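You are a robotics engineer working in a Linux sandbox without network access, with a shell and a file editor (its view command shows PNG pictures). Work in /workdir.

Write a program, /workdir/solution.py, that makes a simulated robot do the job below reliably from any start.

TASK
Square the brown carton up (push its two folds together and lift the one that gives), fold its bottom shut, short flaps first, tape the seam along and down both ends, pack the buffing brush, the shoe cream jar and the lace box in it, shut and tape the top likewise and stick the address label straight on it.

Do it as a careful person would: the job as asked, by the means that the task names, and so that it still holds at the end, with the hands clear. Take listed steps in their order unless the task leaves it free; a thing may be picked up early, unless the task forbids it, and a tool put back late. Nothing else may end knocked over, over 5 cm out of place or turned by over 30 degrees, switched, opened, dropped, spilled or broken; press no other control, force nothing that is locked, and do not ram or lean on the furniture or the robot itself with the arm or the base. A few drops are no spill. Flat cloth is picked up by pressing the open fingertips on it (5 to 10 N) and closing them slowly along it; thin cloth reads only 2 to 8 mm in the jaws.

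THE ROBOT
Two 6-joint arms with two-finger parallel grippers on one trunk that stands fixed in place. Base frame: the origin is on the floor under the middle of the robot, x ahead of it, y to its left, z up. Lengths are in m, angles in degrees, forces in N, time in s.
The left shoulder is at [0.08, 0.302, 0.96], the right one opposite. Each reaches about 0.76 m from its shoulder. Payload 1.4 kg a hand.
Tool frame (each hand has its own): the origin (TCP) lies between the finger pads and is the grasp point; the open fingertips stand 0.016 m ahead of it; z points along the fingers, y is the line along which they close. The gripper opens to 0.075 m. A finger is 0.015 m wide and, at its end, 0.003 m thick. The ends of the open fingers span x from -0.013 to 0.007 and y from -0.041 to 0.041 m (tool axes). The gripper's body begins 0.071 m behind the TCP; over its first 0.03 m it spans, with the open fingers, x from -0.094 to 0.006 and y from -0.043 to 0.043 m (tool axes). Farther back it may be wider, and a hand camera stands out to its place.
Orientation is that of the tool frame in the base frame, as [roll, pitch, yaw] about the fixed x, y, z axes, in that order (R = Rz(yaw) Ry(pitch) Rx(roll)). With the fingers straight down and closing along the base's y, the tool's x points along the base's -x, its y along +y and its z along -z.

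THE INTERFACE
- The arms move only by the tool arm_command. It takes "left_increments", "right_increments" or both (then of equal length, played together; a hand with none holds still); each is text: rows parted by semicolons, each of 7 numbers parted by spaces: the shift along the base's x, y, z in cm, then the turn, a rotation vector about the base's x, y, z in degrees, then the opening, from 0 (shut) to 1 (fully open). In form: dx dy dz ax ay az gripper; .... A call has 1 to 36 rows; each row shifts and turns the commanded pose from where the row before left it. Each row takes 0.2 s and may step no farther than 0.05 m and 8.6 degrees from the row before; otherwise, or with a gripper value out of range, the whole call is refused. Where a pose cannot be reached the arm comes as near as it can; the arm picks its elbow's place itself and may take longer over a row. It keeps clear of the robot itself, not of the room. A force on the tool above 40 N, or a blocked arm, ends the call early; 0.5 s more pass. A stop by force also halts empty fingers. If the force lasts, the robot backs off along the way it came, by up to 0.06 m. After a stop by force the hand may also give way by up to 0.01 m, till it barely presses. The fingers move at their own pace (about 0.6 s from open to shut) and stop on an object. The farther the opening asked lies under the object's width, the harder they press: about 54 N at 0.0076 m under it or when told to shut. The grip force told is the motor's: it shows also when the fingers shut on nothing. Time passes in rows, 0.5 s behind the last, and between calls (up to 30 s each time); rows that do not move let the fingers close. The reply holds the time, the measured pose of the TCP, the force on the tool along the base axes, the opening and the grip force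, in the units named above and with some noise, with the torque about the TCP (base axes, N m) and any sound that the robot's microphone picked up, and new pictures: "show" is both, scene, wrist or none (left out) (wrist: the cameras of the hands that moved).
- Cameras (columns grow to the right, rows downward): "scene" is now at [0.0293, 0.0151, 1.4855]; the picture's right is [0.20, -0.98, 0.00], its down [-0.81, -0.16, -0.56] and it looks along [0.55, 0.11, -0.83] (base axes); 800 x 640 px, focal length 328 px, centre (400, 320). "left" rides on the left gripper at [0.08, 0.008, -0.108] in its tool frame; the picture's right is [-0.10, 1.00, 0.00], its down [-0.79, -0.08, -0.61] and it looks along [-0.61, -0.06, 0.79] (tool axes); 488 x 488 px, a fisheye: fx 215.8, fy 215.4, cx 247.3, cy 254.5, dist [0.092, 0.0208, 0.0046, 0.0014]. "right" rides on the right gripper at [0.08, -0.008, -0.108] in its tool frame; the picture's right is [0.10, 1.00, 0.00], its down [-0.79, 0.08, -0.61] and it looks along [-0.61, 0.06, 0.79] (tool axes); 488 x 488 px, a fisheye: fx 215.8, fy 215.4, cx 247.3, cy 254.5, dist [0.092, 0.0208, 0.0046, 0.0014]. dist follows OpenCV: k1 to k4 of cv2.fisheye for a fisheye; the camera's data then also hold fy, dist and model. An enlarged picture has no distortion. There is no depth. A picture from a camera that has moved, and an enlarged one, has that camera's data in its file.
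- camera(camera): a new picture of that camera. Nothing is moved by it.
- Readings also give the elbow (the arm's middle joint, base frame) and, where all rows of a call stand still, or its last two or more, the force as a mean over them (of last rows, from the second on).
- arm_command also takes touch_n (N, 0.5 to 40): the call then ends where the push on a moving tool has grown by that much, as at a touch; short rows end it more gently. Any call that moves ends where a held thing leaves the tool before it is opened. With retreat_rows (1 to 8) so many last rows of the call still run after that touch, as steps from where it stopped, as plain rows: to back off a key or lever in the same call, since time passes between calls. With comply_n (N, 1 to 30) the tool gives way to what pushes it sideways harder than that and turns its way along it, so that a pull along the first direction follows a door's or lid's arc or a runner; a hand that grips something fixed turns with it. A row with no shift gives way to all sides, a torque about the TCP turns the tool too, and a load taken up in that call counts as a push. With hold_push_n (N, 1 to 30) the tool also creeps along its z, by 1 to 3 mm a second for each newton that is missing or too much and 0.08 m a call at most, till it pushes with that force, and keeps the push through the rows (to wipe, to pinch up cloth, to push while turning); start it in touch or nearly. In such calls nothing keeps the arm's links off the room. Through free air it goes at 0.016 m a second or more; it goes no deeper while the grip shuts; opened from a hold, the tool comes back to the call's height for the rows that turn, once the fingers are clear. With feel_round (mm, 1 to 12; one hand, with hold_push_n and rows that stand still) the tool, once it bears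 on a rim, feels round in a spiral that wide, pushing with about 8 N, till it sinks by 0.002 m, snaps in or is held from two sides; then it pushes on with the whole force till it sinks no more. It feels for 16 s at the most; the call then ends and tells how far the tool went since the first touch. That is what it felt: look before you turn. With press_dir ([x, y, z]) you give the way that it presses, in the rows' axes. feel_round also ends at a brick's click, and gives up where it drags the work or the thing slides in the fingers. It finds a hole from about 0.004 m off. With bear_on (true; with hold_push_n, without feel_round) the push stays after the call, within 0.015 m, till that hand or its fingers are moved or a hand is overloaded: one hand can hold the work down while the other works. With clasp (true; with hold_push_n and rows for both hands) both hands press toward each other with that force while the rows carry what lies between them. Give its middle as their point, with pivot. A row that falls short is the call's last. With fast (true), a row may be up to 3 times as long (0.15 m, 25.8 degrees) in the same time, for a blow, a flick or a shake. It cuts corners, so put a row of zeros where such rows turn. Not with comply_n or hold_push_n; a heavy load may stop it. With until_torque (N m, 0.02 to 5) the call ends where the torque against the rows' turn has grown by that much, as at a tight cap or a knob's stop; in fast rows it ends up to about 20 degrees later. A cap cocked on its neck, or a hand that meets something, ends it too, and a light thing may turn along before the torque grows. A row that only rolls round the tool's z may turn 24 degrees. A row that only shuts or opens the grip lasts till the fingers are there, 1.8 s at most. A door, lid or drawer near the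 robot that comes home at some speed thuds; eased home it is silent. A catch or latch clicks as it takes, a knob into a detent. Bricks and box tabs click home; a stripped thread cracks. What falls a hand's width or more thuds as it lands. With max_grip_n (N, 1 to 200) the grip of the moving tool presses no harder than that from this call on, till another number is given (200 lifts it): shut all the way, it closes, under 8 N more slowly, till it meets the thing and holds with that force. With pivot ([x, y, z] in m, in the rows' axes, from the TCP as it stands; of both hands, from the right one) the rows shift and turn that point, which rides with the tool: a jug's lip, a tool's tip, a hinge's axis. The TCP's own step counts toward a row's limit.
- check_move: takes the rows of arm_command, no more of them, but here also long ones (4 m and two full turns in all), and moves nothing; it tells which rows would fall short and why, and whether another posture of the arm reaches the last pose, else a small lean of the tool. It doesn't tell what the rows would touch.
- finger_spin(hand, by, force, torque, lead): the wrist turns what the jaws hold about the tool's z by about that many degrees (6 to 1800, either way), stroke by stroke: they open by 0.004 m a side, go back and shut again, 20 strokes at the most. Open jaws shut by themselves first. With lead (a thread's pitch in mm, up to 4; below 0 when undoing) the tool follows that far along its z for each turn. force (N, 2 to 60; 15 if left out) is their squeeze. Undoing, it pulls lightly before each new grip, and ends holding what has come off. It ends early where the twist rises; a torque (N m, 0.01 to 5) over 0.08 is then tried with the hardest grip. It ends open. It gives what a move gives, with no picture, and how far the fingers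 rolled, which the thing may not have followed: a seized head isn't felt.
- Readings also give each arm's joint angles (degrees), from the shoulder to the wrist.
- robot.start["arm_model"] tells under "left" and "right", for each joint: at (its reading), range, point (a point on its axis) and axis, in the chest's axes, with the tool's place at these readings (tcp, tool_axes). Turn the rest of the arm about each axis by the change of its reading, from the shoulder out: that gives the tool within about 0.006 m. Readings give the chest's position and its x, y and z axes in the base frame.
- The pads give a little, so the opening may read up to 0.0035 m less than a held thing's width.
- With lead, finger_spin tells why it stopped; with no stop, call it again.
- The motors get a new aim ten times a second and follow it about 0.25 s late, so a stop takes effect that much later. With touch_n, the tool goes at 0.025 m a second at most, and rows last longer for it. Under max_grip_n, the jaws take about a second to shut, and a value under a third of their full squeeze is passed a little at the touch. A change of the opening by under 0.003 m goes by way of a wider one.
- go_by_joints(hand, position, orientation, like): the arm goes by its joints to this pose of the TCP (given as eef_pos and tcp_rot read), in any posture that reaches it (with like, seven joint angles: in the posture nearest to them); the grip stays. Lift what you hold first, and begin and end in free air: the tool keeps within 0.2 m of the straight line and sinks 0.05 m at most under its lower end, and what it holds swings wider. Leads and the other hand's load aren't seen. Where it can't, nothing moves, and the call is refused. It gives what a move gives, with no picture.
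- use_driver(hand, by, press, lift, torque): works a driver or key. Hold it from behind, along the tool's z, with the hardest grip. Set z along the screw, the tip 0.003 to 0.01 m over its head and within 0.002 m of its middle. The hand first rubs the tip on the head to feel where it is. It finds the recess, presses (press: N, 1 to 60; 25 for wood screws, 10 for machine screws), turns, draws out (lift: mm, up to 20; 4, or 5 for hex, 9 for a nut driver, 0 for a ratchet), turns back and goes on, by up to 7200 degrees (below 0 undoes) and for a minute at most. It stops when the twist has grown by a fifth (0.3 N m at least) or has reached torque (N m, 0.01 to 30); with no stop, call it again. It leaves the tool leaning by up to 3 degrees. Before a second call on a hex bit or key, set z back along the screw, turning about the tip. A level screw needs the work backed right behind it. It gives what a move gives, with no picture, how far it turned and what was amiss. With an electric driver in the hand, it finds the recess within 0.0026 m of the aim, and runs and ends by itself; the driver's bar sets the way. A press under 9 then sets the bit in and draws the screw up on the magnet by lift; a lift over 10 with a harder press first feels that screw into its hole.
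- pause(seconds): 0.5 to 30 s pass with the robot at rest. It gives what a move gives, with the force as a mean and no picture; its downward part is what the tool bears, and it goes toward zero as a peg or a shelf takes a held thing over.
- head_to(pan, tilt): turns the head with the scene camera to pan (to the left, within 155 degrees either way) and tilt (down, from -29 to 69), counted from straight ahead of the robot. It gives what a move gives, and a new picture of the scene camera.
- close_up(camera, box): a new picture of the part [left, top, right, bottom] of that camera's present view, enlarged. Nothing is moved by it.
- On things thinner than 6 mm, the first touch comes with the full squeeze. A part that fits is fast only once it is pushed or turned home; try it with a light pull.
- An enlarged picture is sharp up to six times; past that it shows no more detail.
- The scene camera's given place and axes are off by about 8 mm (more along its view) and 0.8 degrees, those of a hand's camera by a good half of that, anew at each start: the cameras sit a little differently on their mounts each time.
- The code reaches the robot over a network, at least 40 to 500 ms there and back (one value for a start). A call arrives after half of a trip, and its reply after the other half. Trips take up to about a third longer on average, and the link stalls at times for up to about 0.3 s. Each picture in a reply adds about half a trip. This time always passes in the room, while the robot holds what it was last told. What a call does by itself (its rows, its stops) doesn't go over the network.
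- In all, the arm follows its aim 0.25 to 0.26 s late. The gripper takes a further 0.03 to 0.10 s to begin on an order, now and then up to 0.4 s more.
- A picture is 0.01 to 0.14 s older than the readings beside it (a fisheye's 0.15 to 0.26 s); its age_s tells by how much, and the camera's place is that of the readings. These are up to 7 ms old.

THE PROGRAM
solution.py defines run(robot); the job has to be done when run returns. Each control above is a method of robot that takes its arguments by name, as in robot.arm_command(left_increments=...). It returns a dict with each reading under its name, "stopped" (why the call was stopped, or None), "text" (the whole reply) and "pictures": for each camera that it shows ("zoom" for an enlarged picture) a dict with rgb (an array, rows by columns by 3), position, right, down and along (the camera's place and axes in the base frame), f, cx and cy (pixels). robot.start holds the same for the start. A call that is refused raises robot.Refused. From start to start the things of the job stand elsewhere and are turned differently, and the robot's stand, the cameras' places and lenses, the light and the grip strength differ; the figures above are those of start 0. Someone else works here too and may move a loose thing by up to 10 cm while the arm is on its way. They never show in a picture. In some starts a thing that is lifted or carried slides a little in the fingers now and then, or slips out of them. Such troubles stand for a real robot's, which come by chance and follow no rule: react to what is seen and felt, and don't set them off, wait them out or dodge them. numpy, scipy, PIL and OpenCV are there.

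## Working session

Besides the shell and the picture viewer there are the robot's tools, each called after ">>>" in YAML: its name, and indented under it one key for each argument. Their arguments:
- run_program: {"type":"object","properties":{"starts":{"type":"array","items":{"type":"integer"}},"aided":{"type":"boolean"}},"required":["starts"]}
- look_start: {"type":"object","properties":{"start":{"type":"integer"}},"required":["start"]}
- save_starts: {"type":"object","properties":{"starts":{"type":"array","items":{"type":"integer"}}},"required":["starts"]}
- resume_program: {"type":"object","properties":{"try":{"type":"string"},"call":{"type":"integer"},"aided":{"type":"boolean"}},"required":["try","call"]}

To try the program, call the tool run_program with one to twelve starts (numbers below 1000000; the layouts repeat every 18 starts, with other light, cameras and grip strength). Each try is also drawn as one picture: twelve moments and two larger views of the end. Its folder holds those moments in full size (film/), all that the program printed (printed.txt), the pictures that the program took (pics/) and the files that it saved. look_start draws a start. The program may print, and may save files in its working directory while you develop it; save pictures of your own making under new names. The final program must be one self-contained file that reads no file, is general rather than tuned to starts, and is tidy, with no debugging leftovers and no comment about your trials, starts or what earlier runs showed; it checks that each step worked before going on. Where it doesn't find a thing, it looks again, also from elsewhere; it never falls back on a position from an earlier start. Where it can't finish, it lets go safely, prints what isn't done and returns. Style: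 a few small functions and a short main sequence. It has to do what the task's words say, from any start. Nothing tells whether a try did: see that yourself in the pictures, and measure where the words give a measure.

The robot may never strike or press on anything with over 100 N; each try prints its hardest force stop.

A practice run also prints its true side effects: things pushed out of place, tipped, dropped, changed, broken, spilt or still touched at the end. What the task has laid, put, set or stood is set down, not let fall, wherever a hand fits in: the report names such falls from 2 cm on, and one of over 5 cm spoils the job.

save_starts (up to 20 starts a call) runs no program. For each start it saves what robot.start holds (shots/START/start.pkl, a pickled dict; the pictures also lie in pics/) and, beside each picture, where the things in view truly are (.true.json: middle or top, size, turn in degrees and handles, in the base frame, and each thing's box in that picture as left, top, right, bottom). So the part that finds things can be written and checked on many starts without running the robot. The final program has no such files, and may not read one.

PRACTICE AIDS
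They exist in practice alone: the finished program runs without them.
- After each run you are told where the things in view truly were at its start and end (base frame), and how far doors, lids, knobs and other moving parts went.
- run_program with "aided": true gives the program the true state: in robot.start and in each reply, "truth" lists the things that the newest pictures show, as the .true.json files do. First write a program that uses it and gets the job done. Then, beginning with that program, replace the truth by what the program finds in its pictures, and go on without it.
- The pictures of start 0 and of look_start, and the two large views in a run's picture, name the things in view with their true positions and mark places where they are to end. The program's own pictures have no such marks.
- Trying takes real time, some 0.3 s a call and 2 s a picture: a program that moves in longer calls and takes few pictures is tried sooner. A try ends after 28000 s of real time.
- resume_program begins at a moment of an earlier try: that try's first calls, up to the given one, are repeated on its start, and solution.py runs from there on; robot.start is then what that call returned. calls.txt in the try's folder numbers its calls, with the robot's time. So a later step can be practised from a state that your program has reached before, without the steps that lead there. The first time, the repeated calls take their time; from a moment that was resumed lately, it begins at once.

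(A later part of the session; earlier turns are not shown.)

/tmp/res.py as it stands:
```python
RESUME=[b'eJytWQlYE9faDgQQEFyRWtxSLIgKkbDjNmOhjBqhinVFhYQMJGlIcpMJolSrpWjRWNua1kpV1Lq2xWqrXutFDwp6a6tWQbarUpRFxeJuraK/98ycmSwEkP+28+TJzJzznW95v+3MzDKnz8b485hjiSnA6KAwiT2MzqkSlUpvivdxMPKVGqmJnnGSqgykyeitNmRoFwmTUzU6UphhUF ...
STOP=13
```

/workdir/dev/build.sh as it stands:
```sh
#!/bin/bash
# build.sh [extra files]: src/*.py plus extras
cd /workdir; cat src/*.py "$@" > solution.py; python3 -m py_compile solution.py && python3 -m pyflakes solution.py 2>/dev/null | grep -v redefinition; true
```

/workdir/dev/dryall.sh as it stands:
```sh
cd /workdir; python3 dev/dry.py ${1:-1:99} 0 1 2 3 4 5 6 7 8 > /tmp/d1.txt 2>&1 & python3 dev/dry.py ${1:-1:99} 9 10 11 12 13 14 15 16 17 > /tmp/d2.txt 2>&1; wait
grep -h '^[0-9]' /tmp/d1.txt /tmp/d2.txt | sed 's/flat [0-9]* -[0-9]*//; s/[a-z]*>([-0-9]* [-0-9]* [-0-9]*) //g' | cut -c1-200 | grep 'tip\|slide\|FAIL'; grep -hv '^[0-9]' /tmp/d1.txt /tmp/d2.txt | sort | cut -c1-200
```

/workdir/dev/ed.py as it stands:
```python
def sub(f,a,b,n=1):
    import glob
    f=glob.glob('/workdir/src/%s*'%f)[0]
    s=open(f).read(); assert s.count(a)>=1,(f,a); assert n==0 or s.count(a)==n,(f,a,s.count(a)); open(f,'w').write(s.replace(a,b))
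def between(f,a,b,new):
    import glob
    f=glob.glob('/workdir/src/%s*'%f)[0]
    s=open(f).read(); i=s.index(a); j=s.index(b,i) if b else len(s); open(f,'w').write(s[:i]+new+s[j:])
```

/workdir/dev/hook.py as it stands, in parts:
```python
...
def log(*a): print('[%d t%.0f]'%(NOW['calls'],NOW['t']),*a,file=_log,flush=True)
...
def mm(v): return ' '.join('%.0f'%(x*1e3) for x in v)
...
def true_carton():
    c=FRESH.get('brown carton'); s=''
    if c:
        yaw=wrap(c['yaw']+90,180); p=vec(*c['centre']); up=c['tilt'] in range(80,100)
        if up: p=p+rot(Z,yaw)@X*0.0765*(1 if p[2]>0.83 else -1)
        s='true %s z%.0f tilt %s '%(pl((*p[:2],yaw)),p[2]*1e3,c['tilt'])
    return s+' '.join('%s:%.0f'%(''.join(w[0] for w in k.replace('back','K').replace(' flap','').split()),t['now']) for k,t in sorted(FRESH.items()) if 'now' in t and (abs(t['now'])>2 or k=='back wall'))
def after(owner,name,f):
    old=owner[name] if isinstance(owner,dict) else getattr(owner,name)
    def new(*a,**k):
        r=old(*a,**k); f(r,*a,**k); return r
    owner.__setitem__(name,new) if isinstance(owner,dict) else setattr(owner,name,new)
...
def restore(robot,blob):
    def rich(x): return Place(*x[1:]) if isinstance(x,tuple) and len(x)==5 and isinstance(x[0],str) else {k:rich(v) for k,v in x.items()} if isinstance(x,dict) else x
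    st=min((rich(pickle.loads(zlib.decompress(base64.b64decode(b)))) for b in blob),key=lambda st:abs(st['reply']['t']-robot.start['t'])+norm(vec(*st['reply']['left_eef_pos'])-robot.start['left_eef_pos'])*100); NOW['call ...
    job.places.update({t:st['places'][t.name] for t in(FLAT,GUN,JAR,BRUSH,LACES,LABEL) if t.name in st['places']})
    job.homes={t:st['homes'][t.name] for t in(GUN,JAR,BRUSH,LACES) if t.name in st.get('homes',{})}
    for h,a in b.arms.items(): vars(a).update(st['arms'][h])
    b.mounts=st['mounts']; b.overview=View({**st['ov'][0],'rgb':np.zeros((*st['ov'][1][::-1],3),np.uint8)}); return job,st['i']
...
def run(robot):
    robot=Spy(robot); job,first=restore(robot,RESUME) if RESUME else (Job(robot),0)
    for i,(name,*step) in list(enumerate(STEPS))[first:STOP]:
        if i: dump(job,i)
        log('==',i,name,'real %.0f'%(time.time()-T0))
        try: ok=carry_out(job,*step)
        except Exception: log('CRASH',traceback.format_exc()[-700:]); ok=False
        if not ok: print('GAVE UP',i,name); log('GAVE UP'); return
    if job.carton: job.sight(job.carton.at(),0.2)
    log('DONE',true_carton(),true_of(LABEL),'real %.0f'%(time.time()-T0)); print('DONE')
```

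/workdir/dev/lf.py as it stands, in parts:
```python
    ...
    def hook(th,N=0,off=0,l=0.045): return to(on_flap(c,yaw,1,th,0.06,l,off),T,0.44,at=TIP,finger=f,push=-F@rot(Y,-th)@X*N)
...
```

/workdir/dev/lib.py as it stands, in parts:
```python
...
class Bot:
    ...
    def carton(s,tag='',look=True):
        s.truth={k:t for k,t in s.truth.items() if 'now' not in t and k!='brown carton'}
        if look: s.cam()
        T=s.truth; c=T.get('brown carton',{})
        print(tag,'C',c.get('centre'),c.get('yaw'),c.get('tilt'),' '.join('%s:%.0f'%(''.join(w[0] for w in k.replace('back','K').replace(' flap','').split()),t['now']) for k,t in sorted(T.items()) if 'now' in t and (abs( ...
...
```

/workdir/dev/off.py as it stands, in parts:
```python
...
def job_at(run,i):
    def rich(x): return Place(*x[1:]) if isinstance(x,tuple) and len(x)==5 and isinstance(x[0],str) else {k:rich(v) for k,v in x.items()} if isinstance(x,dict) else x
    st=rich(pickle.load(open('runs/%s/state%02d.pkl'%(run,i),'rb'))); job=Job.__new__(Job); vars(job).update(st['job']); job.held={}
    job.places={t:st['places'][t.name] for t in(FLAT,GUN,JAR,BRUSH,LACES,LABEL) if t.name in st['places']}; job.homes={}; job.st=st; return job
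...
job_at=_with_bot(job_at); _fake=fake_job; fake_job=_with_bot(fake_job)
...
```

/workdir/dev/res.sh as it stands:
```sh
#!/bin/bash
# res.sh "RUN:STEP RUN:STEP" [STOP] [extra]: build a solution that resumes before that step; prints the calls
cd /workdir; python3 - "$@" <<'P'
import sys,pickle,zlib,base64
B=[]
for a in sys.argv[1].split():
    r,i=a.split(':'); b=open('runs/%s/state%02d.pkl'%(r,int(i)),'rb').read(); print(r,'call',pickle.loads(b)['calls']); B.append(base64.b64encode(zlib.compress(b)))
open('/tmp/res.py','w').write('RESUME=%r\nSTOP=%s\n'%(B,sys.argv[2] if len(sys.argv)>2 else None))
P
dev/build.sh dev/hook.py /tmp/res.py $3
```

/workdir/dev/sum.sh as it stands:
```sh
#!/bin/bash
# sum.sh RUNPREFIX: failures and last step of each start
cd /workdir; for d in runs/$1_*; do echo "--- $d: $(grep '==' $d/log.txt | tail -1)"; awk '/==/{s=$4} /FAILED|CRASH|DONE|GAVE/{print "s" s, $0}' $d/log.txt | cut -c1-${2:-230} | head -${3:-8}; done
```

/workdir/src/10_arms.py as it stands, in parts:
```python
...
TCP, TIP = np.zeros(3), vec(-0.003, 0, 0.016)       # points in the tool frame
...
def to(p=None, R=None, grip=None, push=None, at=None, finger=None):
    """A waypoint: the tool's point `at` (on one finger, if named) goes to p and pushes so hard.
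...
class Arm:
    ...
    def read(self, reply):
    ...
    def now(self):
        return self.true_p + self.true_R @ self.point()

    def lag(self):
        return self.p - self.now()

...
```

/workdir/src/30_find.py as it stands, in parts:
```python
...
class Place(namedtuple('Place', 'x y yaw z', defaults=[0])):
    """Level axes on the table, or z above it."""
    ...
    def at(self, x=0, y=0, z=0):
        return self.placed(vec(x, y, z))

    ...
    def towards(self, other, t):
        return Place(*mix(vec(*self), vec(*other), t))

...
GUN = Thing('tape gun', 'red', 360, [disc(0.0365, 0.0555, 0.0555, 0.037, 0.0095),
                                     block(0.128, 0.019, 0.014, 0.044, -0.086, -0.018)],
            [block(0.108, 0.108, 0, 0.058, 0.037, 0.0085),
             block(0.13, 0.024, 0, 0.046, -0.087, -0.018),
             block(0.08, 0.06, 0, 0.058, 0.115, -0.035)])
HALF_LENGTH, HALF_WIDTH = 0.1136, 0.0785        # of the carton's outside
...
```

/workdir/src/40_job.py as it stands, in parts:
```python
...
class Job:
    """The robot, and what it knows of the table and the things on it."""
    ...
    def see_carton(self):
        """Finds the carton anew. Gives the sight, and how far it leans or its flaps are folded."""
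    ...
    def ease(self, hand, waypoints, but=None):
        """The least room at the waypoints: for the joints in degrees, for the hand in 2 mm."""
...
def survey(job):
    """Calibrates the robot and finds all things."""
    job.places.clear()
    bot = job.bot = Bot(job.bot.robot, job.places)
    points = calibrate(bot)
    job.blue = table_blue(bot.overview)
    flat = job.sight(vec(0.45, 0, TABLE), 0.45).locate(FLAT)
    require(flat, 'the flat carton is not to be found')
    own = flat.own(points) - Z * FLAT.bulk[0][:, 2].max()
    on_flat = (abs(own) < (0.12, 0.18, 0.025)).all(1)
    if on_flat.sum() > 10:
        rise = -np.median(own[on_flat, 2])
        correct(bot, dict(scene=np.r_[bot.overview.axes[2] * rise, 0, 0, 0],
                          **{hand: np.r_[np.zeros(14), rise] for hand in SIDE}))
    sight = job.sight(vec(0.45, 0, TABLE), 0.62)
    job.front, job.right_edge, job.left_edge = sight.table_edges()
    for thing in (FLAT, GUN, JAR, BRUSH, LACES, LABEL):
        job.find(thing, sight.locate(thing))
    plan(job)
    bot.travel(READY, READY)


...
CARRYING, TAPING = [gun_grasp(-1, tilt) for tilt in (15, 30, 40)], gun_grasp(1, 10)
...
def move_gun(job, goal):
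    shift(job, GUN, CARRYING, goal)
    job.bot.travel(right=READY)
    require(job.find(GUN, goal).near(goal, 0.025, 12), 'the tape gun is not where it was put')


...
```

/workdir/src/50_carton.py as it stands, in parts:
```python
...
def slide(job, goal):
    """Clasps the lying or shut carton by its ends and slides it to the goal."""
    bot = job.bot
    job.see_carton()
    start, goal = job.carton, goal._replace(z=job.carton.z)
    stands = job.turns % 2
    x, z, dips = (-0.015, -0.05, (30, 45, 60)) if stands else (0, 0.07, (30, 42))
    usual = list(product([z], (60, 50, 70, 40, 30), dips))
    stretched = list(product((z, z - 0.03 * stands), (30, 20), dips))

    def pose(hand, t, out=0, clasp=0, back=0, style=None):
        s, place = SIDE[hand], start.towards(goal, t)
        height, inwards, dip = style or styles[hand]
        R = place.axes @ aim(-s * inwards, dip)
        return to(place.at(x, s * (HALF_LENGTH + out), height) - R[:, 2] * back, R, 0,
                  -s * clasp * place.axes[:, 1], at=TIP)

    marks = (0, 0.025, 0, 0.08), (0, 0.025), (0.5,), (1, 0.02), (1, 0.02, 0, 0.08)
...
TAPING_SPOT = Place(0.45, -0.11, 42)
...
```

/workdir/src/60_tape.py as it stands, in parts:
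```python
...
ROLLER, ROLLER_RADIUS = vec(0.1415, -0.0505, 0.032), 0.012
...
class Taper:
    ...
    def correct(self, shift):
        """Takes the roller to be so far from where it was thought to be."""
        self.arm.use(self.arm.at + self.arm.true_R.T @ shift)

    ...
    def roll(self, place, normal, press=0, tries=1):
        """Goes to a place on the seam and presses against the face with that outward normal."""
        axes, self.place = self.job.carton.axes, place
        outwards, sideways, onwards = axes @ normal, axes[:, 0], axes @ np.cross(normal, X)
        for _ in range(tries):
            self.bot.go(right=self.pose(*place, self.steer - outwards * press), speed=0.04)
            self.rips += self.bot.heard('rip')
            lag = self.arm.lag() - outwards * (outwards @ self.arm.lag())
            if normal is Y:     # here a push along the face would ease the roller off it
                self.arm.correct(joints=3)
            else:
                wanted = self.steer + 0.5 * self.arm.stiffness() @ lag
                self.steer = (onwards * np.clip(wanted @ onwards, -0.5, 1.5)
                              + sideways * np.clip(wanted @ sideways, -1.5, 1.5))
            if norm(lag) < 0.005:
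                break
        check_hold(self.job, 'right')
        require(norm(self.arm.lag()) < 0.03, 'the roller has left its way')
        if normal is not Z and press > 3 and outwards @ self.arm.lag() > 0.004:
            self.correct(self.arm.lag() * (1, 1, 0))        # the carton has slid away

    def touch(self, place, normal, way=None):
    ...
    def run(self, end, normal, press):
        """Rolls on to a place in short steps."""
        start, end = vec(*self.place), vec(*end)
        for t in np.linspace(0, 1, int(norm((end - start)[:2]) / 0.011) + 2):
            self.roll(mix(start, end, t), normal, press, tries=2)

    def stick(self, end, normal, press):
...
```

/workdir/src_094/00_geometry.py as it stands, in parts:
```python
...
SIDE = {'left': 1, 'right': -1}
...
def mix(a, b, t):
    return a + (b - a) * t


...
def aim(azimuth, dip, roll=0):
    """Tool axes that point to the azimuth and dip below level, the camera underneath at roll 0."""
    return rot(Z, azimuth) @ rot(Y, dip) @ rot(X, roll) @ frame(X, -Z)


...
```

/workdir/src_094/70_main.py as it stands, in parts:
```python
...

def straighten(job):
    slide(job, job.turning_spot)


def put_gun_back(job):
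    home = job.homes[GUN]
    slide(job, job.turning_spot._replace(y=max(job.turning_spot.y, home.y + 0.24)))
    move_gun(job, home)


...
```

```bash
cd /workdir; awk '/== 12/{p=1} p' runs/095_start100/log.txt | grep -v '\. roll:' | awk '/touched/{n++} n>=2' | cut -c1-170 | head -80 | tail -62; dev/sum.sh 095 200 3 | grep -v DONE
```

```text
[301 t538]     roll 32 16 e61 N6.0 at -0 34 20 steer [ 0.9 -0.1  0. ] rips 11 
[302 t538]     roll 43 16 e56 N6.0 at -1 44 19 steer [ 1.1 -0.2  0. ] rips 12 RIP
[303 t540]     roll 54 16 e50 N6.0 at -1 56 19 steer [ 1.5 -0.5  0. ] rips 12 
[304 t540]     roll 64 16 e45 N6.0 at 0 66 18 steer [ 1.5 -0.5  0. ] rips 13 RIP
[305 t542]     roll 75 16 e40 N6.0 at -0 79 19 steer [ 1.5 -0.5  0. ] rips 13 
[306 t545]       . lay_tape:1738 l 474 -63 927 lag -0 2 1 g0 off 87/16
[307 t546]     roll 75 16 e36 N0.0 at 4 82 20 steer [ 1.5 -0.5  0. ] rips 13 
[308 t547]     roll 75 16 e36 N1.8 at 3 83 16 steer [ 1.5 -0.5  0. ] rips 13 
[309 t547]     roll 75 16 e36 N1.8 at 3 83 16 steer [ 1.5 -0.5  0. ] rips 13 
[311 t549]     roll 75 16 e36 N3.2 at 3 83 17 steer [ 1.5 -0.5  0. ] rips 13 
[311 t549]   touched -5 1 0 pitch 0.9 now 3 83 17 
[313 t551]     roll 75 16 e36 N5.5 at 4 82 18 steer [ 1.5 -0.5  0. ] rips 13 
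[315 t552]     roll 84 16 e36 N5.5 at 3 90 19 steer [ 1.5 -0.5  0. ] rips 13 
[317 t554]     roll 93 16 e36 N5.5 at 3 98 19 steer [ 1.5 -0.5  0. ] rips 14 
[318 t555]     roll 102 16 e36 N5.5 at 2 106 19 steer [ 1.5 -0.5  0. ] rips 14 
[319 t558]       . fly:1641 r 351 -23 909 lag 3 -0 -1 g22
[320 t559]       . fly:1642 r 353 -24 906 lag 2 0 3 g22
[321 t560]       . lay_tape:1742 l 473 -64 927 lag 1 3 1 g0 off 95/18
[322 t560]     roll 126 -8 e36 N0.0 at 2 130 -9 steer [0. 0. 0.] rips 14 
[323 t561]     roll 126 -8 e36 N1.8 at 4 130 -8 steer [0. 0. 0.] rips 14 
[324 t562]     roll 126 -8 e36 N1.8 at 2 127 -8 steer [0. 0. 0.] rips 14 
[325 t563]     roll 126 -8 e36 N3.2 at 0 128 -10 steer [0. 0. 0.] rips 14 
[325 t563]   touched -1 4 0 pitch 0.9 now 0 128 -10 
[326 t564]     roll 126 -8 e36 N4.2 at 1 128 -11 steer [0. 0. 0.] rips 15 RIP
[327 t565]     roll 126 -17 e36 N4.2 at 0 129 -18 steer [0. 0. 0.] rips 15 
[328 t566]     roll 126 -26 e36 N4.2 at -1 128 -28 steer [0. 0. 0.] rips 16 RIP
[329 t567]     roll 126 -35 e36 N4.2 at -1 128 -38 steer [0. 0. 0.] rips 17 RIP
[330 t567]     roll 126 -35 e36 N4.2 at -1 127 -38 steer [0. 0. 0.] rips 17 
[331 t568]     roll 126 -43 e36 N4.2 at -1 128 -45 steer [0. 0. 0.] rips 17 
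[332 t570]     roll 126 -52 e36 N4.2 at -2 127 -55 steer [0. 0. 0.] rips 17 
[333 t570]     roll 126 -60 e36 N4.2 at -1 127 -64 steer [0. 0. 0.] rips 17 
[334 t572]     roll 126 -35 e36 N1.0 at -3 124 -42 steer [0. 0. 0.] rips 17 
[336 t574]     roll 126 -35 e36 N5.0 at -4 123 -39 steer [0. 0. 0.] rips 17 
[337 t575]     roll 126 -43 e36 N5.0 at -3 123 -43 steer [0. 0. 0.] rips 17 
[338 t576]     roll 126 -52 e36 N5.0 at -4 123 -53 steer [0. 0. 0.] rips 17 
[339 t577]     roll 126 -60 e36 N5.0 at -4 124 -61 steer [0. 0. 0.] rips 17 
[340 t578]     roll 126 -35 e36 N1.0 at -6 119 -38 steer [0. 0. 0.] rips 17 
[342 t580]     roll 126 -35 e36 N5.8 at -0 126 -34 steer [0. 0. 0.] rips 18 
[344 t582]     roll 126 -43 e36 N5.8 at -0 126 -39 steer [0. 0. 0.] rips 18 
[346 t584]     roll 126 -52 e36 N5.8 at -0 126 -48 steer [0. 0. 0.] rips 19 
[348 t586]     roll 126 -60 e36 N5.8 at 0 126 -58 steer [0. 0. 0.] rips 19 
[349 t588]       . fly:1641 r 357 -24 865 lag 3 -4 -4 g22
[350 t588]       . fly:1642 r 358 -28 860 lag 1 0 1 g22
[351 t589]       . fly:1641 r 358 -28 860 lag 1 0 1 g22
[352 t590]       . fly:1642 r 359 -28 861 lag 1 1 1 g22
[353 t594]       . cut_tape:1753 l 424 249 967 lag -4 1 3 g0
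[354 t599]   >> ['heard: snap']
[354 t599]       . fly:1641 r 327 4 976 lag 0 -1 0 g22
[355 t599]       . fly:1642 r 327 3 978 lag 1 0 -1 g22
[356 t601]       . cut_tape:1760 r 445 -119 994 lag 5 4 2 g22
[357 t603]       . gun_in_hand:1778 r 587 -258 998 lag 8 6 -2 g22
[358 t606]       . gun_in_hand:1779 r 414 -402 910 lag 6 2 0 g22
[359 t609]       . put:1071 r 484 -434 785 lag 6 4 2 g22
[360 t610]       . put:1072 r 486 -432 786 lag 4 2 1 g22
[361 t611]       . put:1075 r 484 -428 765 lag 6 -2 0 g22
[362 t613]       . release:1064 r 483 -428 765 lag 6 -2 -0 g48
[363 t613]       . release:1065 r 483 -428 765 lag 6 -2 -0 g48
[364 t615]       . put:1078 r 488 -431 858 lag 2 1 4 g48
[364 t615]   put (495 -480 -105)
[365 t619]       . tape:1796 l 317 331 957 lag -5 -1 1 g0 | r 299 -328 977 lag 2 -0 -1 g48
[366 t619]   carton (504 -150 61) [90. 90. 90. 90.] 0.97 0.005 spill 0.01 true (506 -146 60) z866 tilt 90 Kb:90 fb:90 lb:90 lw:89 rb:91 rw:89
[366 t619] == 13 turn it straight real 1091
--- runs/095_start100: [366 t619] == 13 turn it straight real 1091
s13 [367 t619] FAILED ('the right arm cannot reach so far',) [('together', 344), ('go', 330), ('_command', 2062), ('command', 276), ('solve', 267)]
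s13 [375 t629] FAILED ('the right arm cannot reach so far',) [('together', 344), ('go', 330), ('_command', 2062), ('command', 276), ('solve', 267)]
s13 [383 t636] FAILED ('the right arm cannot reach so far',) [('together', 344), ('go', 330), ('_command', 2062), ('command', 276), ('solve', 267)]
--- runs/095_start101: [645 t1118] == 26 put the tape gun back real 1976
--- runs/095_start102: [680 t1461] == 26 put the tape gun back real 2341
s16 [402 t868] FAILED ('the buffing brush is out of reach',) [('carry_out', 1977), ('pack', 1202), ('pick', 1028), ('hover', 995)]
--- runs/095_start103: [648 t1137] == 26 put the tape gun back real 2096
--- runs/095_start104: [673 t1159] == 26 put the tape gun back real 2029
--- runs/095_start105: [657 t1167] == 26 put the tape gun back real 2107
--- runs/095_start106: [635 t1148] == 26 put the tape gun back real 2008
--- runs/095_start107: [671 t1173] == 26 put the tape gun back real 2055
--- runs/095_start108: [661 t1217] == 26 put the tape gun back real 2081
--- runs/095_start109: [675 t1256] == 26 put the tape gun back real 2221
--- runs/095_start110: [637 t1308] == 26 put the tape gun back real 2279
--- runs/095_start23: [651 t1126] == 26 put the tape gun back real 1999
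```

View /workdir/runs/095_start100/film.png

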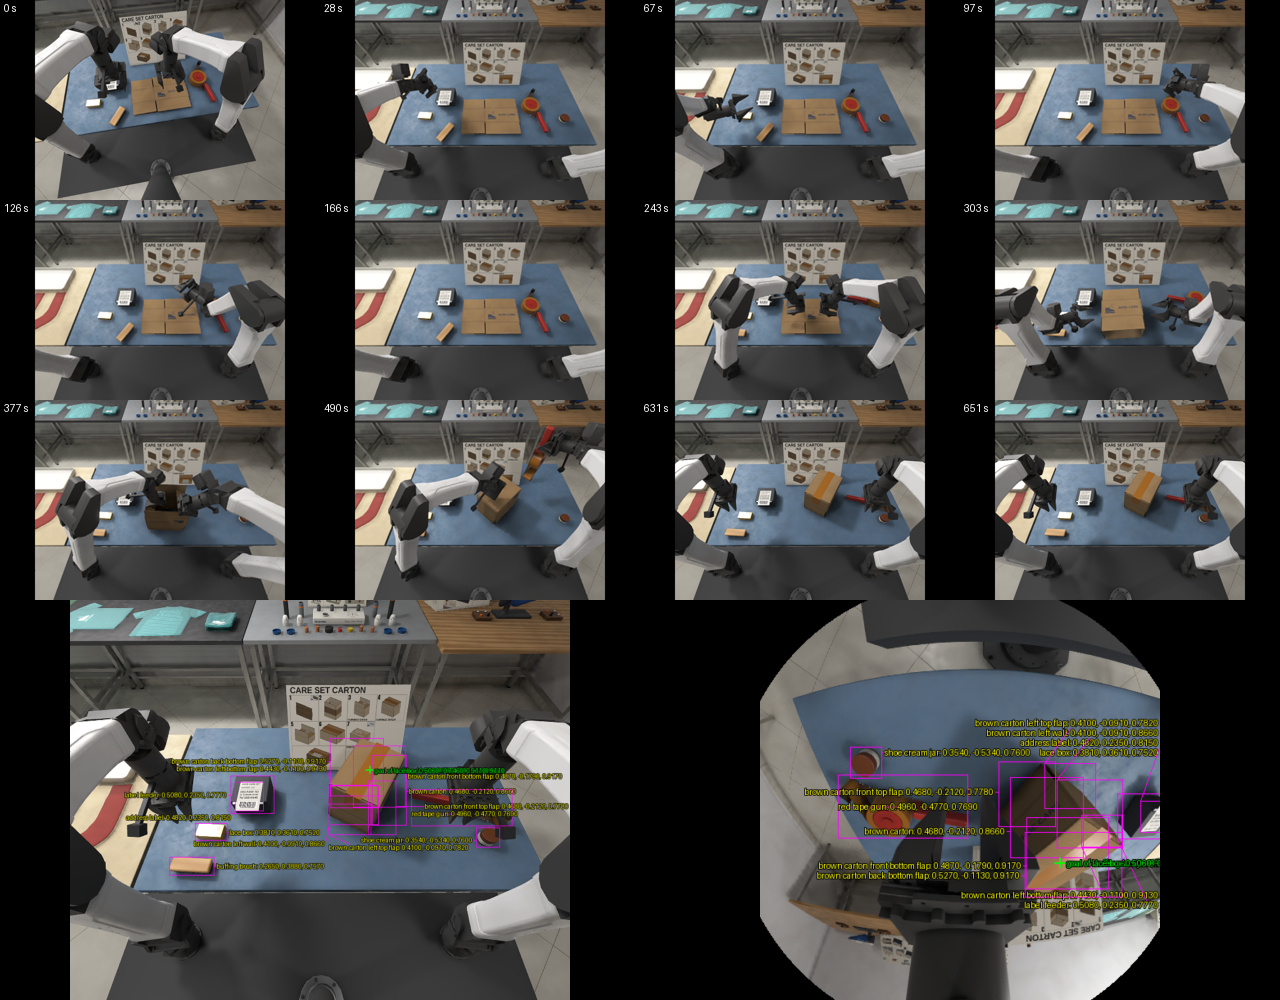

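```bash
cd /workdir && cat > dev/x_slide.py <<'E'

def _where(b,tag):
    b.robot.camera(camera='scene'); log('   WHERE',tag,true_carton()[:24],'| l',mm(b.left.now()),'lag',mm(b.left.lag()),'| r tcp',mm(b.right.true_p),'at',mm(TAPING.R@b.right.at+TAPING.p-ROLLER))
after(Taper,'roll',lambda r,t,q,n,press=0,**k: n is Y and _where(t.bot,'roll'))
after(Taper,'fly',lambda r,t,*a,**k: _where(t.bot,'fly'))
after(G,'cut_tape',lambda r,j,t: _where(j.bot,'cut'))
E
dev/res.sh "095_start100:12" 13 dev/x_slide.py
```

```text
095_start100 call 228
```

>>> resume_program:
  try: "095_start100"
  call: 228
  aided: true

```text
start 100: the program ran to its end; ended at 607 s after 154 calls; force stops 0; side effects: none; picture: runs/096_start100/film.png
truly, at the start (base frame, m): buffing brush middle [0.268, 0.209, 0.757], turned -34.0 degrees; brown carton inside top [0.342, 0.01, 0.818], turned -90.0 degrees; shoe cream jar middle [0.354, -0.534, 0.76], turned 30.0 degrees; lace box middle [0.381, 0.361, 0.752], turned -94.0 degrees; address label middle [0.482, 0.235, 0.815], turned -90.0 degrees; brown carton back bottom flap middle [0.298, -0.14, 0.751], turned to 0.0 degrees (shut 90.0, open 0.0); brown carton back wall middle [0.387, -0.14, 0.751], turned to 178.0 degrees (shut 90.0, open 0.0); brown carton front bottom flap middle [0.298, 0.01, 0.742], turned to 0.0 degrees (shut 90.0, open 0.0); brown carton left bottom flap middle [0.302, 0.045, 0.748], turned to 0.0 degrees (shut 90.0, open 0.0); brown carton back top flap middle [0.476, -0.14, 0.751], turned to 0.0 degrees (shut 90.0, open 0.0); brown carton left wall middle [0.387, 0.045, 0.748], turned to 2.0 degrees (shut 90.0, open 0.0); brown carton front top flap middle [0.476, 0.01, 0.742],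 turned to 0.0 degrees (shut 90.0, open 0.0); brown carton left top flap middle [0.472, 0.045, 0.748], turned to 0.0 degrees (shut 90.0, open 0.0); label feeder middle [0.508, 0.235, 0.777], turned -90.0 degrees; red tape gun middle [0.411, -0.351, 0.769], turned 10.0 degrees; leaflet middle [0.746, -0.095, 0.873], turned -90.0 degrees
truly, at the end (base frame, m): brown carton middle [0.402, -0.169, 0.866], turned -44.0 degrees; buffing brush middle [0.265, 0.388, 0.757], turned -93.0 degrees; brown carton inside top [0.455, -0.113, 0.911], turned -44.0 degrees; shoe cream jar middle [0.354, -0.534, 0.76], turned 30.0 degrees; lace box middle [0.381, 0.361, 0.752], turned -94.0 degrees; address label middle [0.482, 0.235, 0.815], turned -90.0 degrees; brown carton front bottom flap middle [0.428, -0.141, 0.917], turned to 90.2 degrees (shut 90.0, open 0.0); brown carton right bottom flap middle [0.51, -0.164, 0.912], turned to 91.3 degrees (shut 90.0, open 0.0); brown carton front top flap middle [0.402, -0.168, 0.778], turned to 0.9 degrees (shut 90.0, open 0.0); brown carton left bottom flap middle [0.402, -0.064, 0.913], turned to 90.0 degrees (shut 90.0, open 0.0); brown carton right wall middle [0.537, -0.191, 0.866], turned to 88.8 degrees (shut 90.0, open 0.0); label feeder middle [0.508, 0.235, 0.777], turned -90.0 degrees; brown carton back bottom flap middle [0.484, -0.087, 0.917], turned to 90.3 degrees (shut 90.0, open 0.0); brown carton left wall middle [0.375, -0.037, 0.866], turned to 88.8 degrees (shut 90.0, open 0.0); red tape gun middle [0.495, -0.475, 0.769], turned -105.0 degrees; brown carton back wall middle [0.51, -0.059, 0.866], turned to 91.2 degrees (shut 90.0, open 0.0)
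truly, parts that move: brown carton back bottom flap turns from 90 (shut) to 0 (open) degrees: 0 at the start, -1.5 to 90.4 on the way, 90.3 at the end; brown carton back wall turns from 90 (shut) to 0 (open) degrees: 178 at the start, 45 to 178 on the way, 91.2 at the end; brown carton front bottom flap turns from 90 (shut) to 0 (open) degrees: 0 at the start, -2 to 90.4 on the way, 90.2 at the end; brown carton left bottom flap turns from 90 (shut) to 0 (open) degrees: 0 at the start, 0 to 141.7 on the way, 90 at the end; brown carton back top flap turns from 90 (shut) to 0 (open) degrees: 0 at the start, -6.4 to 1.3 on the way, 0 at the end; brown carton left wall turns from 90 (shut) to 0 (open) degrees: 2 at the start, 2 to 135 on the way, 88.8 at the end; brown carton front top flap turns from 90 (shut) to 0 (open) degrees: 0 at the start, -0.2 to 1.7 on the way, 0.9 at the end; brown carton left top flap turns from 90 (shut) to 0 (open) degrees: 0 at the start, 0 to 10.9 on the way, 1 at the end
DONE
```

```bash
cd /workdir; grep -v '\. roll:\|\. fly' runs/096_start100/log.txt | awk '/touched/{n++} n>=3' | cut -c1-170 | head -44; for d in runs/09[345]_*; do echo -n "${d#runs/} "; grep ' e36 N' $d/log.txt | grep 'roll 126 -60' | awk '{printf "%s/%s ", $7, $10}'; echo; done
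```

```text
[316 t545]   touched -4 1 4 pitch 0.7 now 2 82 17 
[318 t547]     roll 75 16 e36 N5.5 at 3 82 19 steer [ 1.5 -0.5  0. ] rips 14 
[319 t548]     roll 84 16 e36 N5.5 at 2 88 18 steer [ 1.5 -0.5  0. ] rips 14 
[320 t549]     roll 93 16 e36 N5.5 at 2 95 18 steer [ 1.5 -0.5  0. ] rips 14 
[321 t550]     roll 102 16 e36 N5.5 at 1 104 19 steer [ 1.5 -0.5  0. ] rips 15 RIP
[324 t553]    WHERE fly true (453 -111 45) z866  | l 474 -63 927 lag -1 2 1 | r tcp 267 75 1043 at -4 1 4
[325 t554]       . lay_tape:1742 l 473 -64 928 lag 1 3 1 g0 off 95/18
[326 t555]     roll 126 -8 e36 N0.0 at 1 130 -11 steer [0. 0. 0.] rips 15 
[327 t555]    WHERE roll true (453 -111 45) z866  | l 473 -64 928 lag 1 3 1 | r tcp 270 73 1041 at -4 1 4
[328 t556]     roll 126 -8 e36 N1.8 at 2 131 -9 steer [0. 0. 0.] rips 15 
[329 t556]    WHERE roll true (453 -111 45) z866  | l 473 -64 928 lag 1 3 1 | r tcp 271 72 1044 at -4 1 4
[330 t557]     roll 126 -8 e36 N1.8 at 0 126 -7 steer [0. 0. 0.] rips 15 
[331 t557]    WHERE roll true (453 -111 45) z866  | l 473 -64 928 lag 1 3 1 | r tcp 270 72 1047 at 0 4 4
[332 t558]     roll 126 -8 e36 N3.2 at 1 128 -10 steer [0. 0. 0.] rips 15 
[333 t558]    WHERE roll true (453 -111 45) z866  | l 473 -64 928 lag 1 3 1 | r tcp 270 74 1043 at 0 4 4
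[333 t558]   touched 0 4 4 pitch 0.7 now 1 128 -10 
[334 t559]     roll 126 -8 e36 N4.2 at 1 128 -10 steer [0. 0. 0.] rips 15 
[335 t559]    WHERE roll true (453 -111 45) z866  | l 473 -64 928 lag 1 3 1 | r tcp 270 75 1043 at 0 4 4
[336 t560]     roll 126 -17 e36 N4.2 at 1 128 -14 steer [0. 0. 0.] rips 16 RIP
[337 t560]    WHERE roll true (453 -111 45) z866  | l 473 -64 928 lag 1 3 1 | r tcp 270 74 1040 at 0 4 4
[338 t561]     roll 126 -26 e36 N4.2 at -0 128 -28 steer [0. 0. 0.] rips 16 
[339 t561]    WHERE roll true (452 -110 46) z866  | l 473 -64 928 lag 1 3 1 | r tcp 269 74 1025 at 0 4 4
[340 t562]     roll 126 -35 e36 N4.2 at -2 127 -38 steer [0. 0. 0.] rips 17 RIP
[341 t562]    WHERE roll true (453 -111 46) z866  | l 473 -64 928 lag 1 3 1 | r tcp 269 73 1014 at 0 4 4
[342 t563]     roll 126 -35 e36 N4.2 at -2 127 -38 steer [0. 0. 0.] rips 17 
[343 t563]    WHERE roll true (453 -111 46) z866  | l 473 -64 928 lag 1 3 1 | r tcp 269 73 1015 at 0 4 4
[344 t564]     roll 126 -43 e36 N4.2 at -3 127 -47 steer [0. 0. 0.] rips 17 
[345 t564]    WHERE roll true (454 -112 46) z866  | l 473 -64 928 lag 1 3 1 | r tcp 268 72 1006 at 0 4 4
[347 t566]     roll 126 -52 e36 N4.2 at -2 126 -56 steer [0. 0. 0.] rips 17 
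[348 t566]    WHERE roll true (454 -112 46) z866  | l 473 -64 928 lag 1 3 1 | r tcp 269 72 996 at 0 4 4
[349 t568]     roll 126 -60 e36 N4.2 at -2 126 -62 steer [0. 0. 0.] rips 17 
[350 t568]    WHERE roll true (454 -112 46) z866  | l 473 -64 928 lag 1 3 1 | r tcp 269 73 990 at 0 4 4
[351 t569]     roll 126 -35 e36 N1.0 at -4 123 -41 steer [0. 0. 0.] rips 17 
[352 t569]    WHERE roll true (454 -112 46) z866  | l 472 -64 928 lag 1 3 1 | r tcp 271 73 1008 at 0 4 4
[353 t570]     roll 126 -35 e36 N5.0 at -1 126 -37 steer [0. 0. 0.] rips 18 RIP
[354 t570]    WHERE roll true (455 -113 46) z866  | l 472 -64 928 lag 1 3 1 | r tcp 271 73 1016 at 0 4 4
[355 t572]     roll 126 -43 e36 N5.0 at -0 127 -41 steer [0. 0. 0.] rips 19 RIP
[356 t572]    WHERE roll true (455 -113 46) z866  | l 472 -64 928 lag 1 3 1 | r tcp 269 73 1011 at 0 4 4
[357 t573]     roll 126 -52 e36 N5.0 at -1 126 -52 steer [0. 0. 0.] rips 19 
[358 t573]    WHERE roll true (455 -113 46) z866  | l 472 -64 928 lag 1 3 1 | r tcp 269 73 1000 at 0 4 4
[359 t574]     roll 126 -60 e36 N5.0 at -1 126 -59 steer [0. 0. 0.] rips 19 
[360 t574]    WHERE roll true (455 -114 46) z866  | l 472 -64 928 lag 1 3 1 | r tcp 269 74 992 at 0 4 4
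[363 t576]    WHERE fly true (455 -114 46) z866  | l 472 -64 928 lag 1 3 1 | r tcp 269 74 994 at 0 4 4
[365 t577]    WHERE fly true (455 -114 46) z866  | l 472 -64 928 lag 1 3 1 | r tcp 269 74 995 at 0 4 4
093_start11 N4.2/126 N5.0/124 N4.2/128 
093_start12 N4.2/128 N5.0/126 N4.2/128 
093_start14 N4.2/125 N4.2/129 
093_start15 N4.2/126 N4.2/129 
093_start16 N4.2/123 N4.2/128 
093_start17 N4.2/123 N5.0/124 N4.2/129 
093_start2 N4.2/127 
093_start3 N4.2/129 
093_start4 N4.2/126 N4.2/128 
093_start5 N4.2/123 N4.2/127 
093_start8 N4.2/127 N4.2/128 
093_start9 N4.2/125 N4.2/129 
094_start18 N4.2/126 N4.2/128 
094_start19 N4.2/127 N4.2/128 
094_start20 N4.2/126 N4.2/128 
094_start21 N4.2/128 N4.2/129 
094_start23 
094_start24 N4.2/123 N5.0/126 N4.2/128 
094_start25 N4.2/127 N5.0/124 N4.2/127 
094_start28 N4.2/124 N5.0/126 
094_start29 N4.2/126 N4.2/125 N4.2/128 
094_start31 N4.2/125 N5.0/124 N4.2/128 
094_start32 N4.2/127 N4.2/128 
094_start35 N4.2/124 N4.2/128 
095_start100 N4.2/127 N5.0/124 N5.8/126 
095_start101 N4.2/128 N4.2/128 
095_start102 N4.2/125 N4.2/128 
095_start103 N4.2/127 N4.2/129 
095_start104 N4.2/127 N4.2/128 
095_start105 N4.2/126 N4.2/128 
095_start106 N4.2/126 N4.2/128 
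095_start107 N4.2/128 N4.2/128 
095_start108 N4.2/128 N4.2/127 
095_start109 N4.2/122 N4.2/128 
095_start110 N4.2/126 N4.2/128 
095_start23 N4.2/126 N4.2/127 
```

```bash
cd /workdir && cat > /tmp/s2.py <<'E'
exec(open('/workdir/dev/off.py').read())
job=job_at('095_start100',13)
Z0=job.carton.z
for start in [job.carton, Place(0.53,-0.17,68,Z0), Place(0.55,-0.19,72,Z0)]:
 for frac in (0.4,):
  goal=start.towards(job.turning_spot._replace(z=start.z),frac)
  for x,z in product((-0.015,-0.05),(-0.05,-0.08)):
    def pose(hand, t, out=0, clasp=0, back=0, style=None):
        s, place = SIDE[hand], start.towards(goal, t)
        inwards, dip = style
        R = place.axes @ aim(-s * inwards, dip)
        return to(place.at(x, s * (HALF_LENGTH + out), z) - R[:, 2] * back, R, 0, at=TIP)
    marks = (0, 0.025, 0, 0.08), (0, 0.025), (0.5,), (1, 0.02), (1, 0.02, 0, 0.08)
    print(np.round(start,3),frac,x,z,[(h,[(round(float(e),1),s) for e,s in sorted(((job.ease(h,[pose(h,*m,style=st) for m in marks]),st) for st in product((60,40,30,20,10,0),(15,30,45,60))),reverse=True)[:4 if h=='right' else 1]]) for h in SIDE])
E
python3 /tmp/s2.py
```

```text
[ 0.504 -0.15  60.75   0.176] 0.4 -0.015 -0.05 [('left', [(25.7, (60, 60))]), ('right', [(30.0, (0, 45)), (27.2, (0, 30)), (19.2, (10, 30)), (11.1, (10, 15))])]
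[ 0.504 -0.15  60.75   0.176] 0.4 -0.015 -0.08 [('left', [(22.7, (60, 60))]), ('right', [(30.0, (0, 45)), (15.0, (10, 30)), (14.6, (10, 45)), (13.4, (0, 30))])]
[ 0.504 -0.15  60.75   0.176] 0.4 -0.05 -0.05 [('left', [(19.0, (60, 60))]), ('right', [(28.6, (0, 45)), (26.1, (0, 30)), (12.1, (10, 30)), (8.2, (0, 15))])]
[ 0.504 -0.15  60.75   0.176] 0.4 -0.05 -0.08 [('left', [(18.7, (60, 60))]), ('right', [(30.0, (0, 45)), (18.6, (10, 30)), (17.2, (0, 60)), (14.0, (10, 45))])]
[ 0.53  -0.17  68.     0.176] 0.4 -0.015 -0.05 [('left', [(19.0, (60, 45))]), ('right', [(6.5, (0, 15)), (1.7, (0, 30)), (-99.0, (60, 60)), (-99.0, (60, 45))])]
[ 0.53  -0.17  68.     0.176] 0.4 -0.015 -0.08 [('left', [(19.0, (60, 45))]), ('right', [(10.8, (0, 30)), (0.0, (0, 15)), (-99.0, (60, 60)), (-99.0, (60, 45))])]
[ 0.53  -0.17  68.     0.176] 0.4 -0.05 -0.05 [('left', [(4.4, (60, 30))]), ('right', [(7.6, (0, 15)), (-99.0, (60, 60)), (-99.0, (60, 45)), (-99.0, (60, 30))])]
[ 0.53  -0.17  68.     0.176] 0.4 -0.05 -0.08 [('left', [(5.6, (60, 45))]), ('right', [(8.1, (0, 30)), (0.0, (0, 15)), (-99.0, (60, 60)), (-99.0, (60, 45))])]
[ 0.55  -0.19  72.     0.176] 0.4 -0.015 -0.05 [('left', [(-12.2, (60, 15))]), ('right', [(-99.0, (60, 60)), (-99.0, (60, 45)), (-99.0, (60, 30)), (-99.0, (60, 15))])]
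[ 0.55  -0.19  72.     0.176] 0.4 -0.015 -0.08 [('left', [(0.8, (60, 30))]), ('right', [(-99.0, (60, 60)), (-99.0, (60, 45)), (-99.0, (60, 30)), (-99.0, (60, 15))])]
[ 0.55  -0.19  72.     0.176] 0.4 -0.05 -0.05 [('left', [(-99.0, (60, 60))]), ('right', [(-99.0, (60, 60)), (-99.0, (60, 45)), (-99.0, (60, 30)), (-99.0, (60, 15))])]
[ 0.55  -0.19  72.     0.176] 0.4 -0.05 -0.08 [('left', [(-99.0, (60, 60))]), ('right', [(-99.0, (60, 60)), (-99.0, (60, 45)), (-99.0, (60, 30)), (-99.0, (60, 15))])]
```

```bash
cd /workdir && cat > /tmp/e.py <<'E'
exec(open('/workdir/dev/ed.py').read())
sub('60','''        """Goes to a place on the seam and presses against the face with that outward normal."""
''','''        """Goes to a place on the seam and presses against the face with that outward normal.

        Tells whether the carton slides away from that.
        """
''')
sub('60','''        if normal is not Z and press > 3 and outwards @ self.arm.lag() > 0.004:
            self.correct(self.arm.lag() * (1, 1, 0))        # the carton has slid away
''','''        slides = normal is not Z and press > 3 and outwards @ self.arm.lag() > 0.004
        if slides:
            self.correct(self.arm.lag() * (1, 1, 0))
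        return slides
''')
sub('60','''            self.roll(mix(start, end, t), normal, press, tries=2)
''','''            if self.roll(mix(start, end, t), normal, press, tries=2) and press > 5:
                press -= 0.4
''')
sub('50','''    stretched = list(product((z, z - 0.03 * stands), (30, 20), dips))
''','''    stretched = list(product((z, z - 0.03 * stands), (30, 20, 10, 0), dips))
''')
sub('50','''    bot = job.bot
    job.see_carton()
    start, goal = job.carton, goal._replace(z=job.carton.z)
    stands = job.turns % 2
''','''    bot, stands = job.bot, job.turns % 2
    start, goal = job.carton, goal._replace(z=job.carton.z)
''')
sub('70','''def straighten(job):
    slide(job, job.turning_spot)


def put_gun_back(job):
    home = job.homes[GUN]
    slide(job, job.turning_spot._replace(y=max(job.turning_spot.y, home.y + 0.24)))
    move_gun(job, home)
''','''def straighten(job, least_y=-1):
    """Slides the taped carton back before the robot, in two goes if it has been pushed far off."""
    job.see_carton()
    if job.carton.x > TAPING_SPOT.x + 0.025:
        slide(job, TAPING_SPOT)
    slide(job, job.turning_spot._replace(y=max(job.turning_spot.y, least_y)))


def put_gun_back(job):
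    straighten(job, job.homes[GUN].y + 0.24)
    move_gun(job, job.homes[GUN])
''')
E
python3 /tmp/e.py; grep -n "slide(" src/*.py; grep -v '^\[[0-9]* t[0-9]*\]     roll' runs/095_start102/log.txt | awk '/== 16/{p=1} p' | cut -c1-200 | head -32;  grep -n '== \|locate' runs/095_start102/log.txt | head -34 | cut -c1-140
```

```text
src/50_carton.py:188:        slide(job, job.turning_spot)
src/50_carton.py:206:def slide(job, goal):
src/50_carton.py:365:        slide(job, TAPING_SPOT)
src/70_main.py:13:        slide(job, TAPING_SPOT)
src/70_main.py:14:    slide(job, job.turning_spot._replace(y=max(job.turning_spot.y, least_y)))
[392 t846] == 16 pack the buffing brush real 1313
[393 t851]       . hover:996 l 328 452 853 lag -3 -2 3 g67
[394 t852]       . hover:997 l 326 452 818 lag -1 -2 3 g67
[395 t853]       . look_down:983 l 325 450 821 lag -0 0 0 g67
[397 t854]   locate buffing brush wrist (398 400 -21) 0.94 0.00 true (407 400 159) z757 tilt 0
[398 t857]       . hover:1004 l 325 450 853 lag -0 0 3 g67
[399 t859]       . whole_table:860 l 300 325 971 lag -0 3 2 g67 | r 311 -345 954 lag -5 0 2 g67
[400 t863]       . whole_table:860 l 118 568 972 lag -2 -2 2 g67 | r 109 -577 954 lag -0 1 3 g67
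[402 t868]       . whole_table:862 l 301 326 970 lag -2 2 3 g67 | r 309 -346 952 lag -3 0 4 g67
[402 t868]   locate buffing brush  (397 401 -19) 0.90 0.00 true (407 400 159) z757 tilt 0
[402 t868] FAILED ('the buffing brush is out of reach',) [('carry_out', 1977), ('pack', 1202), ('pick', 1028), ('hover', 995)]
[402 t868]  l 301 326 970 lag -2 2 3 | r 309 -346 952 lag -3 0 4
[403 t868] true (373 -41 -5) z792 tilt 90 Kb:90 Kw:92 lw:88 rb:90 rw:88
[404 t870]       . back_off:1938 r 308 -331 969 lag 0 -0 -1 g67
[405 t871]       . back_off:1939 r 309 -331 1002 lag -1 -0 -2 g67
[406 t872]       . back_off:1938 l 301 326 970 lag 0 -0 0 g67
[407 t874]       . back_off:1939 l 299 327 999 lag 2 -1 1 g67
[408 t875]       . retire:1952 r 306 -332 973 lag -2 1 -1 g67
[409 t876]       . retire:1952 l 301 328 973 lag -2 -0 -0 g67
[410 t880]       . hover:996 l 394 400 856 lag 2 0 0 g67
[411 t882]       . hover:997 l 393 401 820 lag 3 0 1 g67
[412 t883]       . look_down:983 l 396 399 820 lag 1 2 1 g67
[414 t884]   locate buffing brush wrist (398 399 -21) 0.98 0.00 true (407 400 159) z757 tilt 0
[415 t887]       . take:1012 l 396 399 760 lag 2 0 1 g67
[416 t888]       . take:1013 l 397 399 759 lag 1 0 2 g67
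[417 t891]       . take:1015 l 397 398 760 lag 1 1 1 g42
[419 t895]       . take:1021 l 399 398 855 lag -1 1 1 g42
[419 t895]   picked buffing brush gap 0.0418
[420 t900]       . put:1071 l 400 406 781 lag -0 -1 0 g42
[421 t901]       . put:1072 l 397 404 777 lag 3 1 4 g42
[422 t903]       . put:1075 l 396 404 759 lag 4 1 -0 g42
[423 t905]       . release:1064 l 396 404 760 lag 4 1 -1 g68
1:[1 t1] == 0 look over the table real 2
38:[99 t190]   locate flat carton  (378 -18 0) 0.95 0.02 
39:[100 t190]   locate flat carton  (380 -18 0) 0.95 0.01 
40:[101 t190]   locate flat carton  (379 -18 0) 0.96 0.02 
41:[101 t190]   locate tape gun  (404 -304 11) 0.94 0.00 
42:[102 t190]   locate tape gun  (404 -304 11) 0.98 0.00 
43:[102 t190]   locate shoe cream jar  (418 -434 4) 0.91 0.00 true (425 -432 83) z760 tilt 0
44:[103 t190]   locate shoe cream jar  (418 -435 -1) 0.95 0.00 true (425 -432 83) z760 tilt 0
45:[103 t190]   locate buffing brush  (385 252 -80) 0.94 0.00 true (393 254 100) z757 tilt 0
46:[104 t190]   locate buffing brush  (385 253 -81) 0.97 0.00 true (393 254 100) z757 tilt 0
47:[104 t190]   locate lace box  (274 349 -80) 0.96 0.00 true (283 348 100) z752 tilt 0
48:[105 t190]   locate lace box  (274 348 -80) 0.94 0.00 true (283 348 100) z752 tilt 0
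49:[105 t190]   locate address label  (475 285 -0) 0.92 0.00 true (482 285 -90) z815 tilt 0
50:[106 t190]   locate address label  (475 285 0) 0.83 0.00 true (482 285 -90) z815 tilt 0
52:[107 t220] == 1 make room on the right real 324
55:[111 t227]   locate shoe cream jar wrist (418 -434 1) 0.93 0.00 true (425 -432 83) z760 tilt 0
67:[121 t245] == 2 lay the tape gun ready real 359
71:[126 t252]   locate tape gun wrist (402 -303 10) 0.91 0.00 true (411 -301 10) z769 tilt 0
85:[139 t279]   locate tape gun  None None true (492 -481 -106) z769 tilt 0
89:[143 t290]   locate tape gun  (486 -484 -106) 0.90 0.00 true (492 -481 -106) z769 tilt 0
90:[143 t290] == 3 make room on the left real 424
93:[147 t300]   locate buffing brush wrist (384 254 -81) 1.00 0.00 true (393 254 100) z757 tilt 0
105:[157 t321] == 4 make room on the left real 466
106:[157 t321] == 5 square the carton up real 466
108:[159 t324]   locate flat carton  (379 -18 0) 0.96 0.01 
115:[167 t340]   locate flat carton  (374 -87 -0) 0.96 0.02 
136:[189 t392] == 6 stand it bottom up real 559
148:[201 t422] == 7 fold the left short flap of the bottom real 603
154:[206 t438] == 8 fold the right short flap of the bottom real 624
160:[211 t449] == 9 fold the left short flap of the bottom real 640
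169:[220 t491] == 10 fold the right short flap of the bottom real 709
178:[229 t533] == 11 fold the long flaps of the bottom real 768
191:[241 t556] == 12 tape the bottom real 803
213:[264 t605]   locate tape gun wrist (488 -486 -106) 0.96 0.00 true (492 -481 -106) z769 tilt 0
```

```bash
cd /workdir && python3 - <<'E'
s=open('dev/hook.py').read()
s=s.replace("job,first=restore(robot,RESUME) if RESUME else (Job(robot),0)","job,first=restore(robot,RESUME) if RESUME and robot.start['t']>5 else (Job(robot),0)")
s=s.replace("[first:STOP]","[first:STOP if first else None]")
open('dev/hook.py','w').write(s)
E
awk 'length>100{print FILENAME": "FNR}' src/*.py; bash dev/dryall.sh 2>&1 | tail -24 | grep -v give | cut -c1-200; dev/res.sh "095_start100:13 094_start28:13" 15 dev/x_ends.py; cat dev/x_ends.py
```

```text
1  tip1>(-30 -3) 9s 
2  tip3>(-57 -3) 8s 
4  tip3>(-30 -3) 7s 
5  tip1>(-30 -3) 8s 
7  tip1>(-57 -3) tip3>(-30 -3) 9s 
8  tip1>(-30 -3) 8s 
10  slide0 tip2>(-57 -3) tip3>(-57 -3) 9s 
11  slide0 tip2>(-57 -3) tip3>(-57 -3) 9s 
13  slide0 tip2>(-30 -3) slide2 tip3>(-30 -3) 10s 
14  slide0 tip2>(-57 -3) 10s 
15  tip1>(-30 -3) 7s 
('make room on the left', 'near l label', 'take:185<pick') 12:3b3
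('stand it bottom up', 'travel l', 'tip_over:201') 2:4 3:7 4:4 6:6 7:1
('stand it bottom up', 'travel l', 'tip_over:201') 9:4 16:4 17:4
('stand it upright', 'near l label', 'tip_over:199') 13:2b6
('stand it upright', 'near l label', 'tip_over:200') 10:4b6 11:4b6 13:3b6
095_start100 call 366
094_start28 call 412

def _taped(r,job):
  with suppress(Failed,job.bot.robot.Refused):
    b,lid=job.bot,job.carton
    b.travel(right=to(vec(0.5,-0.33,0.94),aim(45,70),at=TCP)); b.pause(0.5); v=b.look_from('right'); m=v.project(lid.at(0,-HALF_LENGTH,-0.04))
    z=b.view(b.robot.close_up(camera='right',box=[int(m[0]-60),int(m[1]-60),int(m[0]+60),int(m[1]+60)])['pictures']['zoom'],'right'); b.travel(right=READY); ims=[]
    for s,view in ((-1,z),(1,b.look(lid.at(),0.2))):
        u,w=np.meshgrid(np.arange(-0.08,0.08,0.0007),np.arange(0.012,-0.11,-0.0007)); px=np.float32(view.project(lid.placed(np.dstack([-u*s,u*0+s*HALF_LENGTH,w]))))
        g=cv2.remap(view.rgb,px,None,cv2.INTER_LINEAR); g=np.uint8(np.clip(g*(170/np.percentile(g,80)),0,255))
        for h in (0,0.025,0.05,0.075): cv2.line(g,(0,int((h+0.012)/0.0007)),(25,int((h+0.012)/0.0007)),(255,0,0),1)
        ims.append(g)
    cv2.imwrite('ends%d.png'%job.turns,np.hstack(ims)[...,::-1])
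after(G,'tape',_taped)
```

```bash
cd /workdir && dev/res.sh "095_start100:13 094_start28:13" 15
```

```text
095_start100 call 366
094_start28 call 412
```

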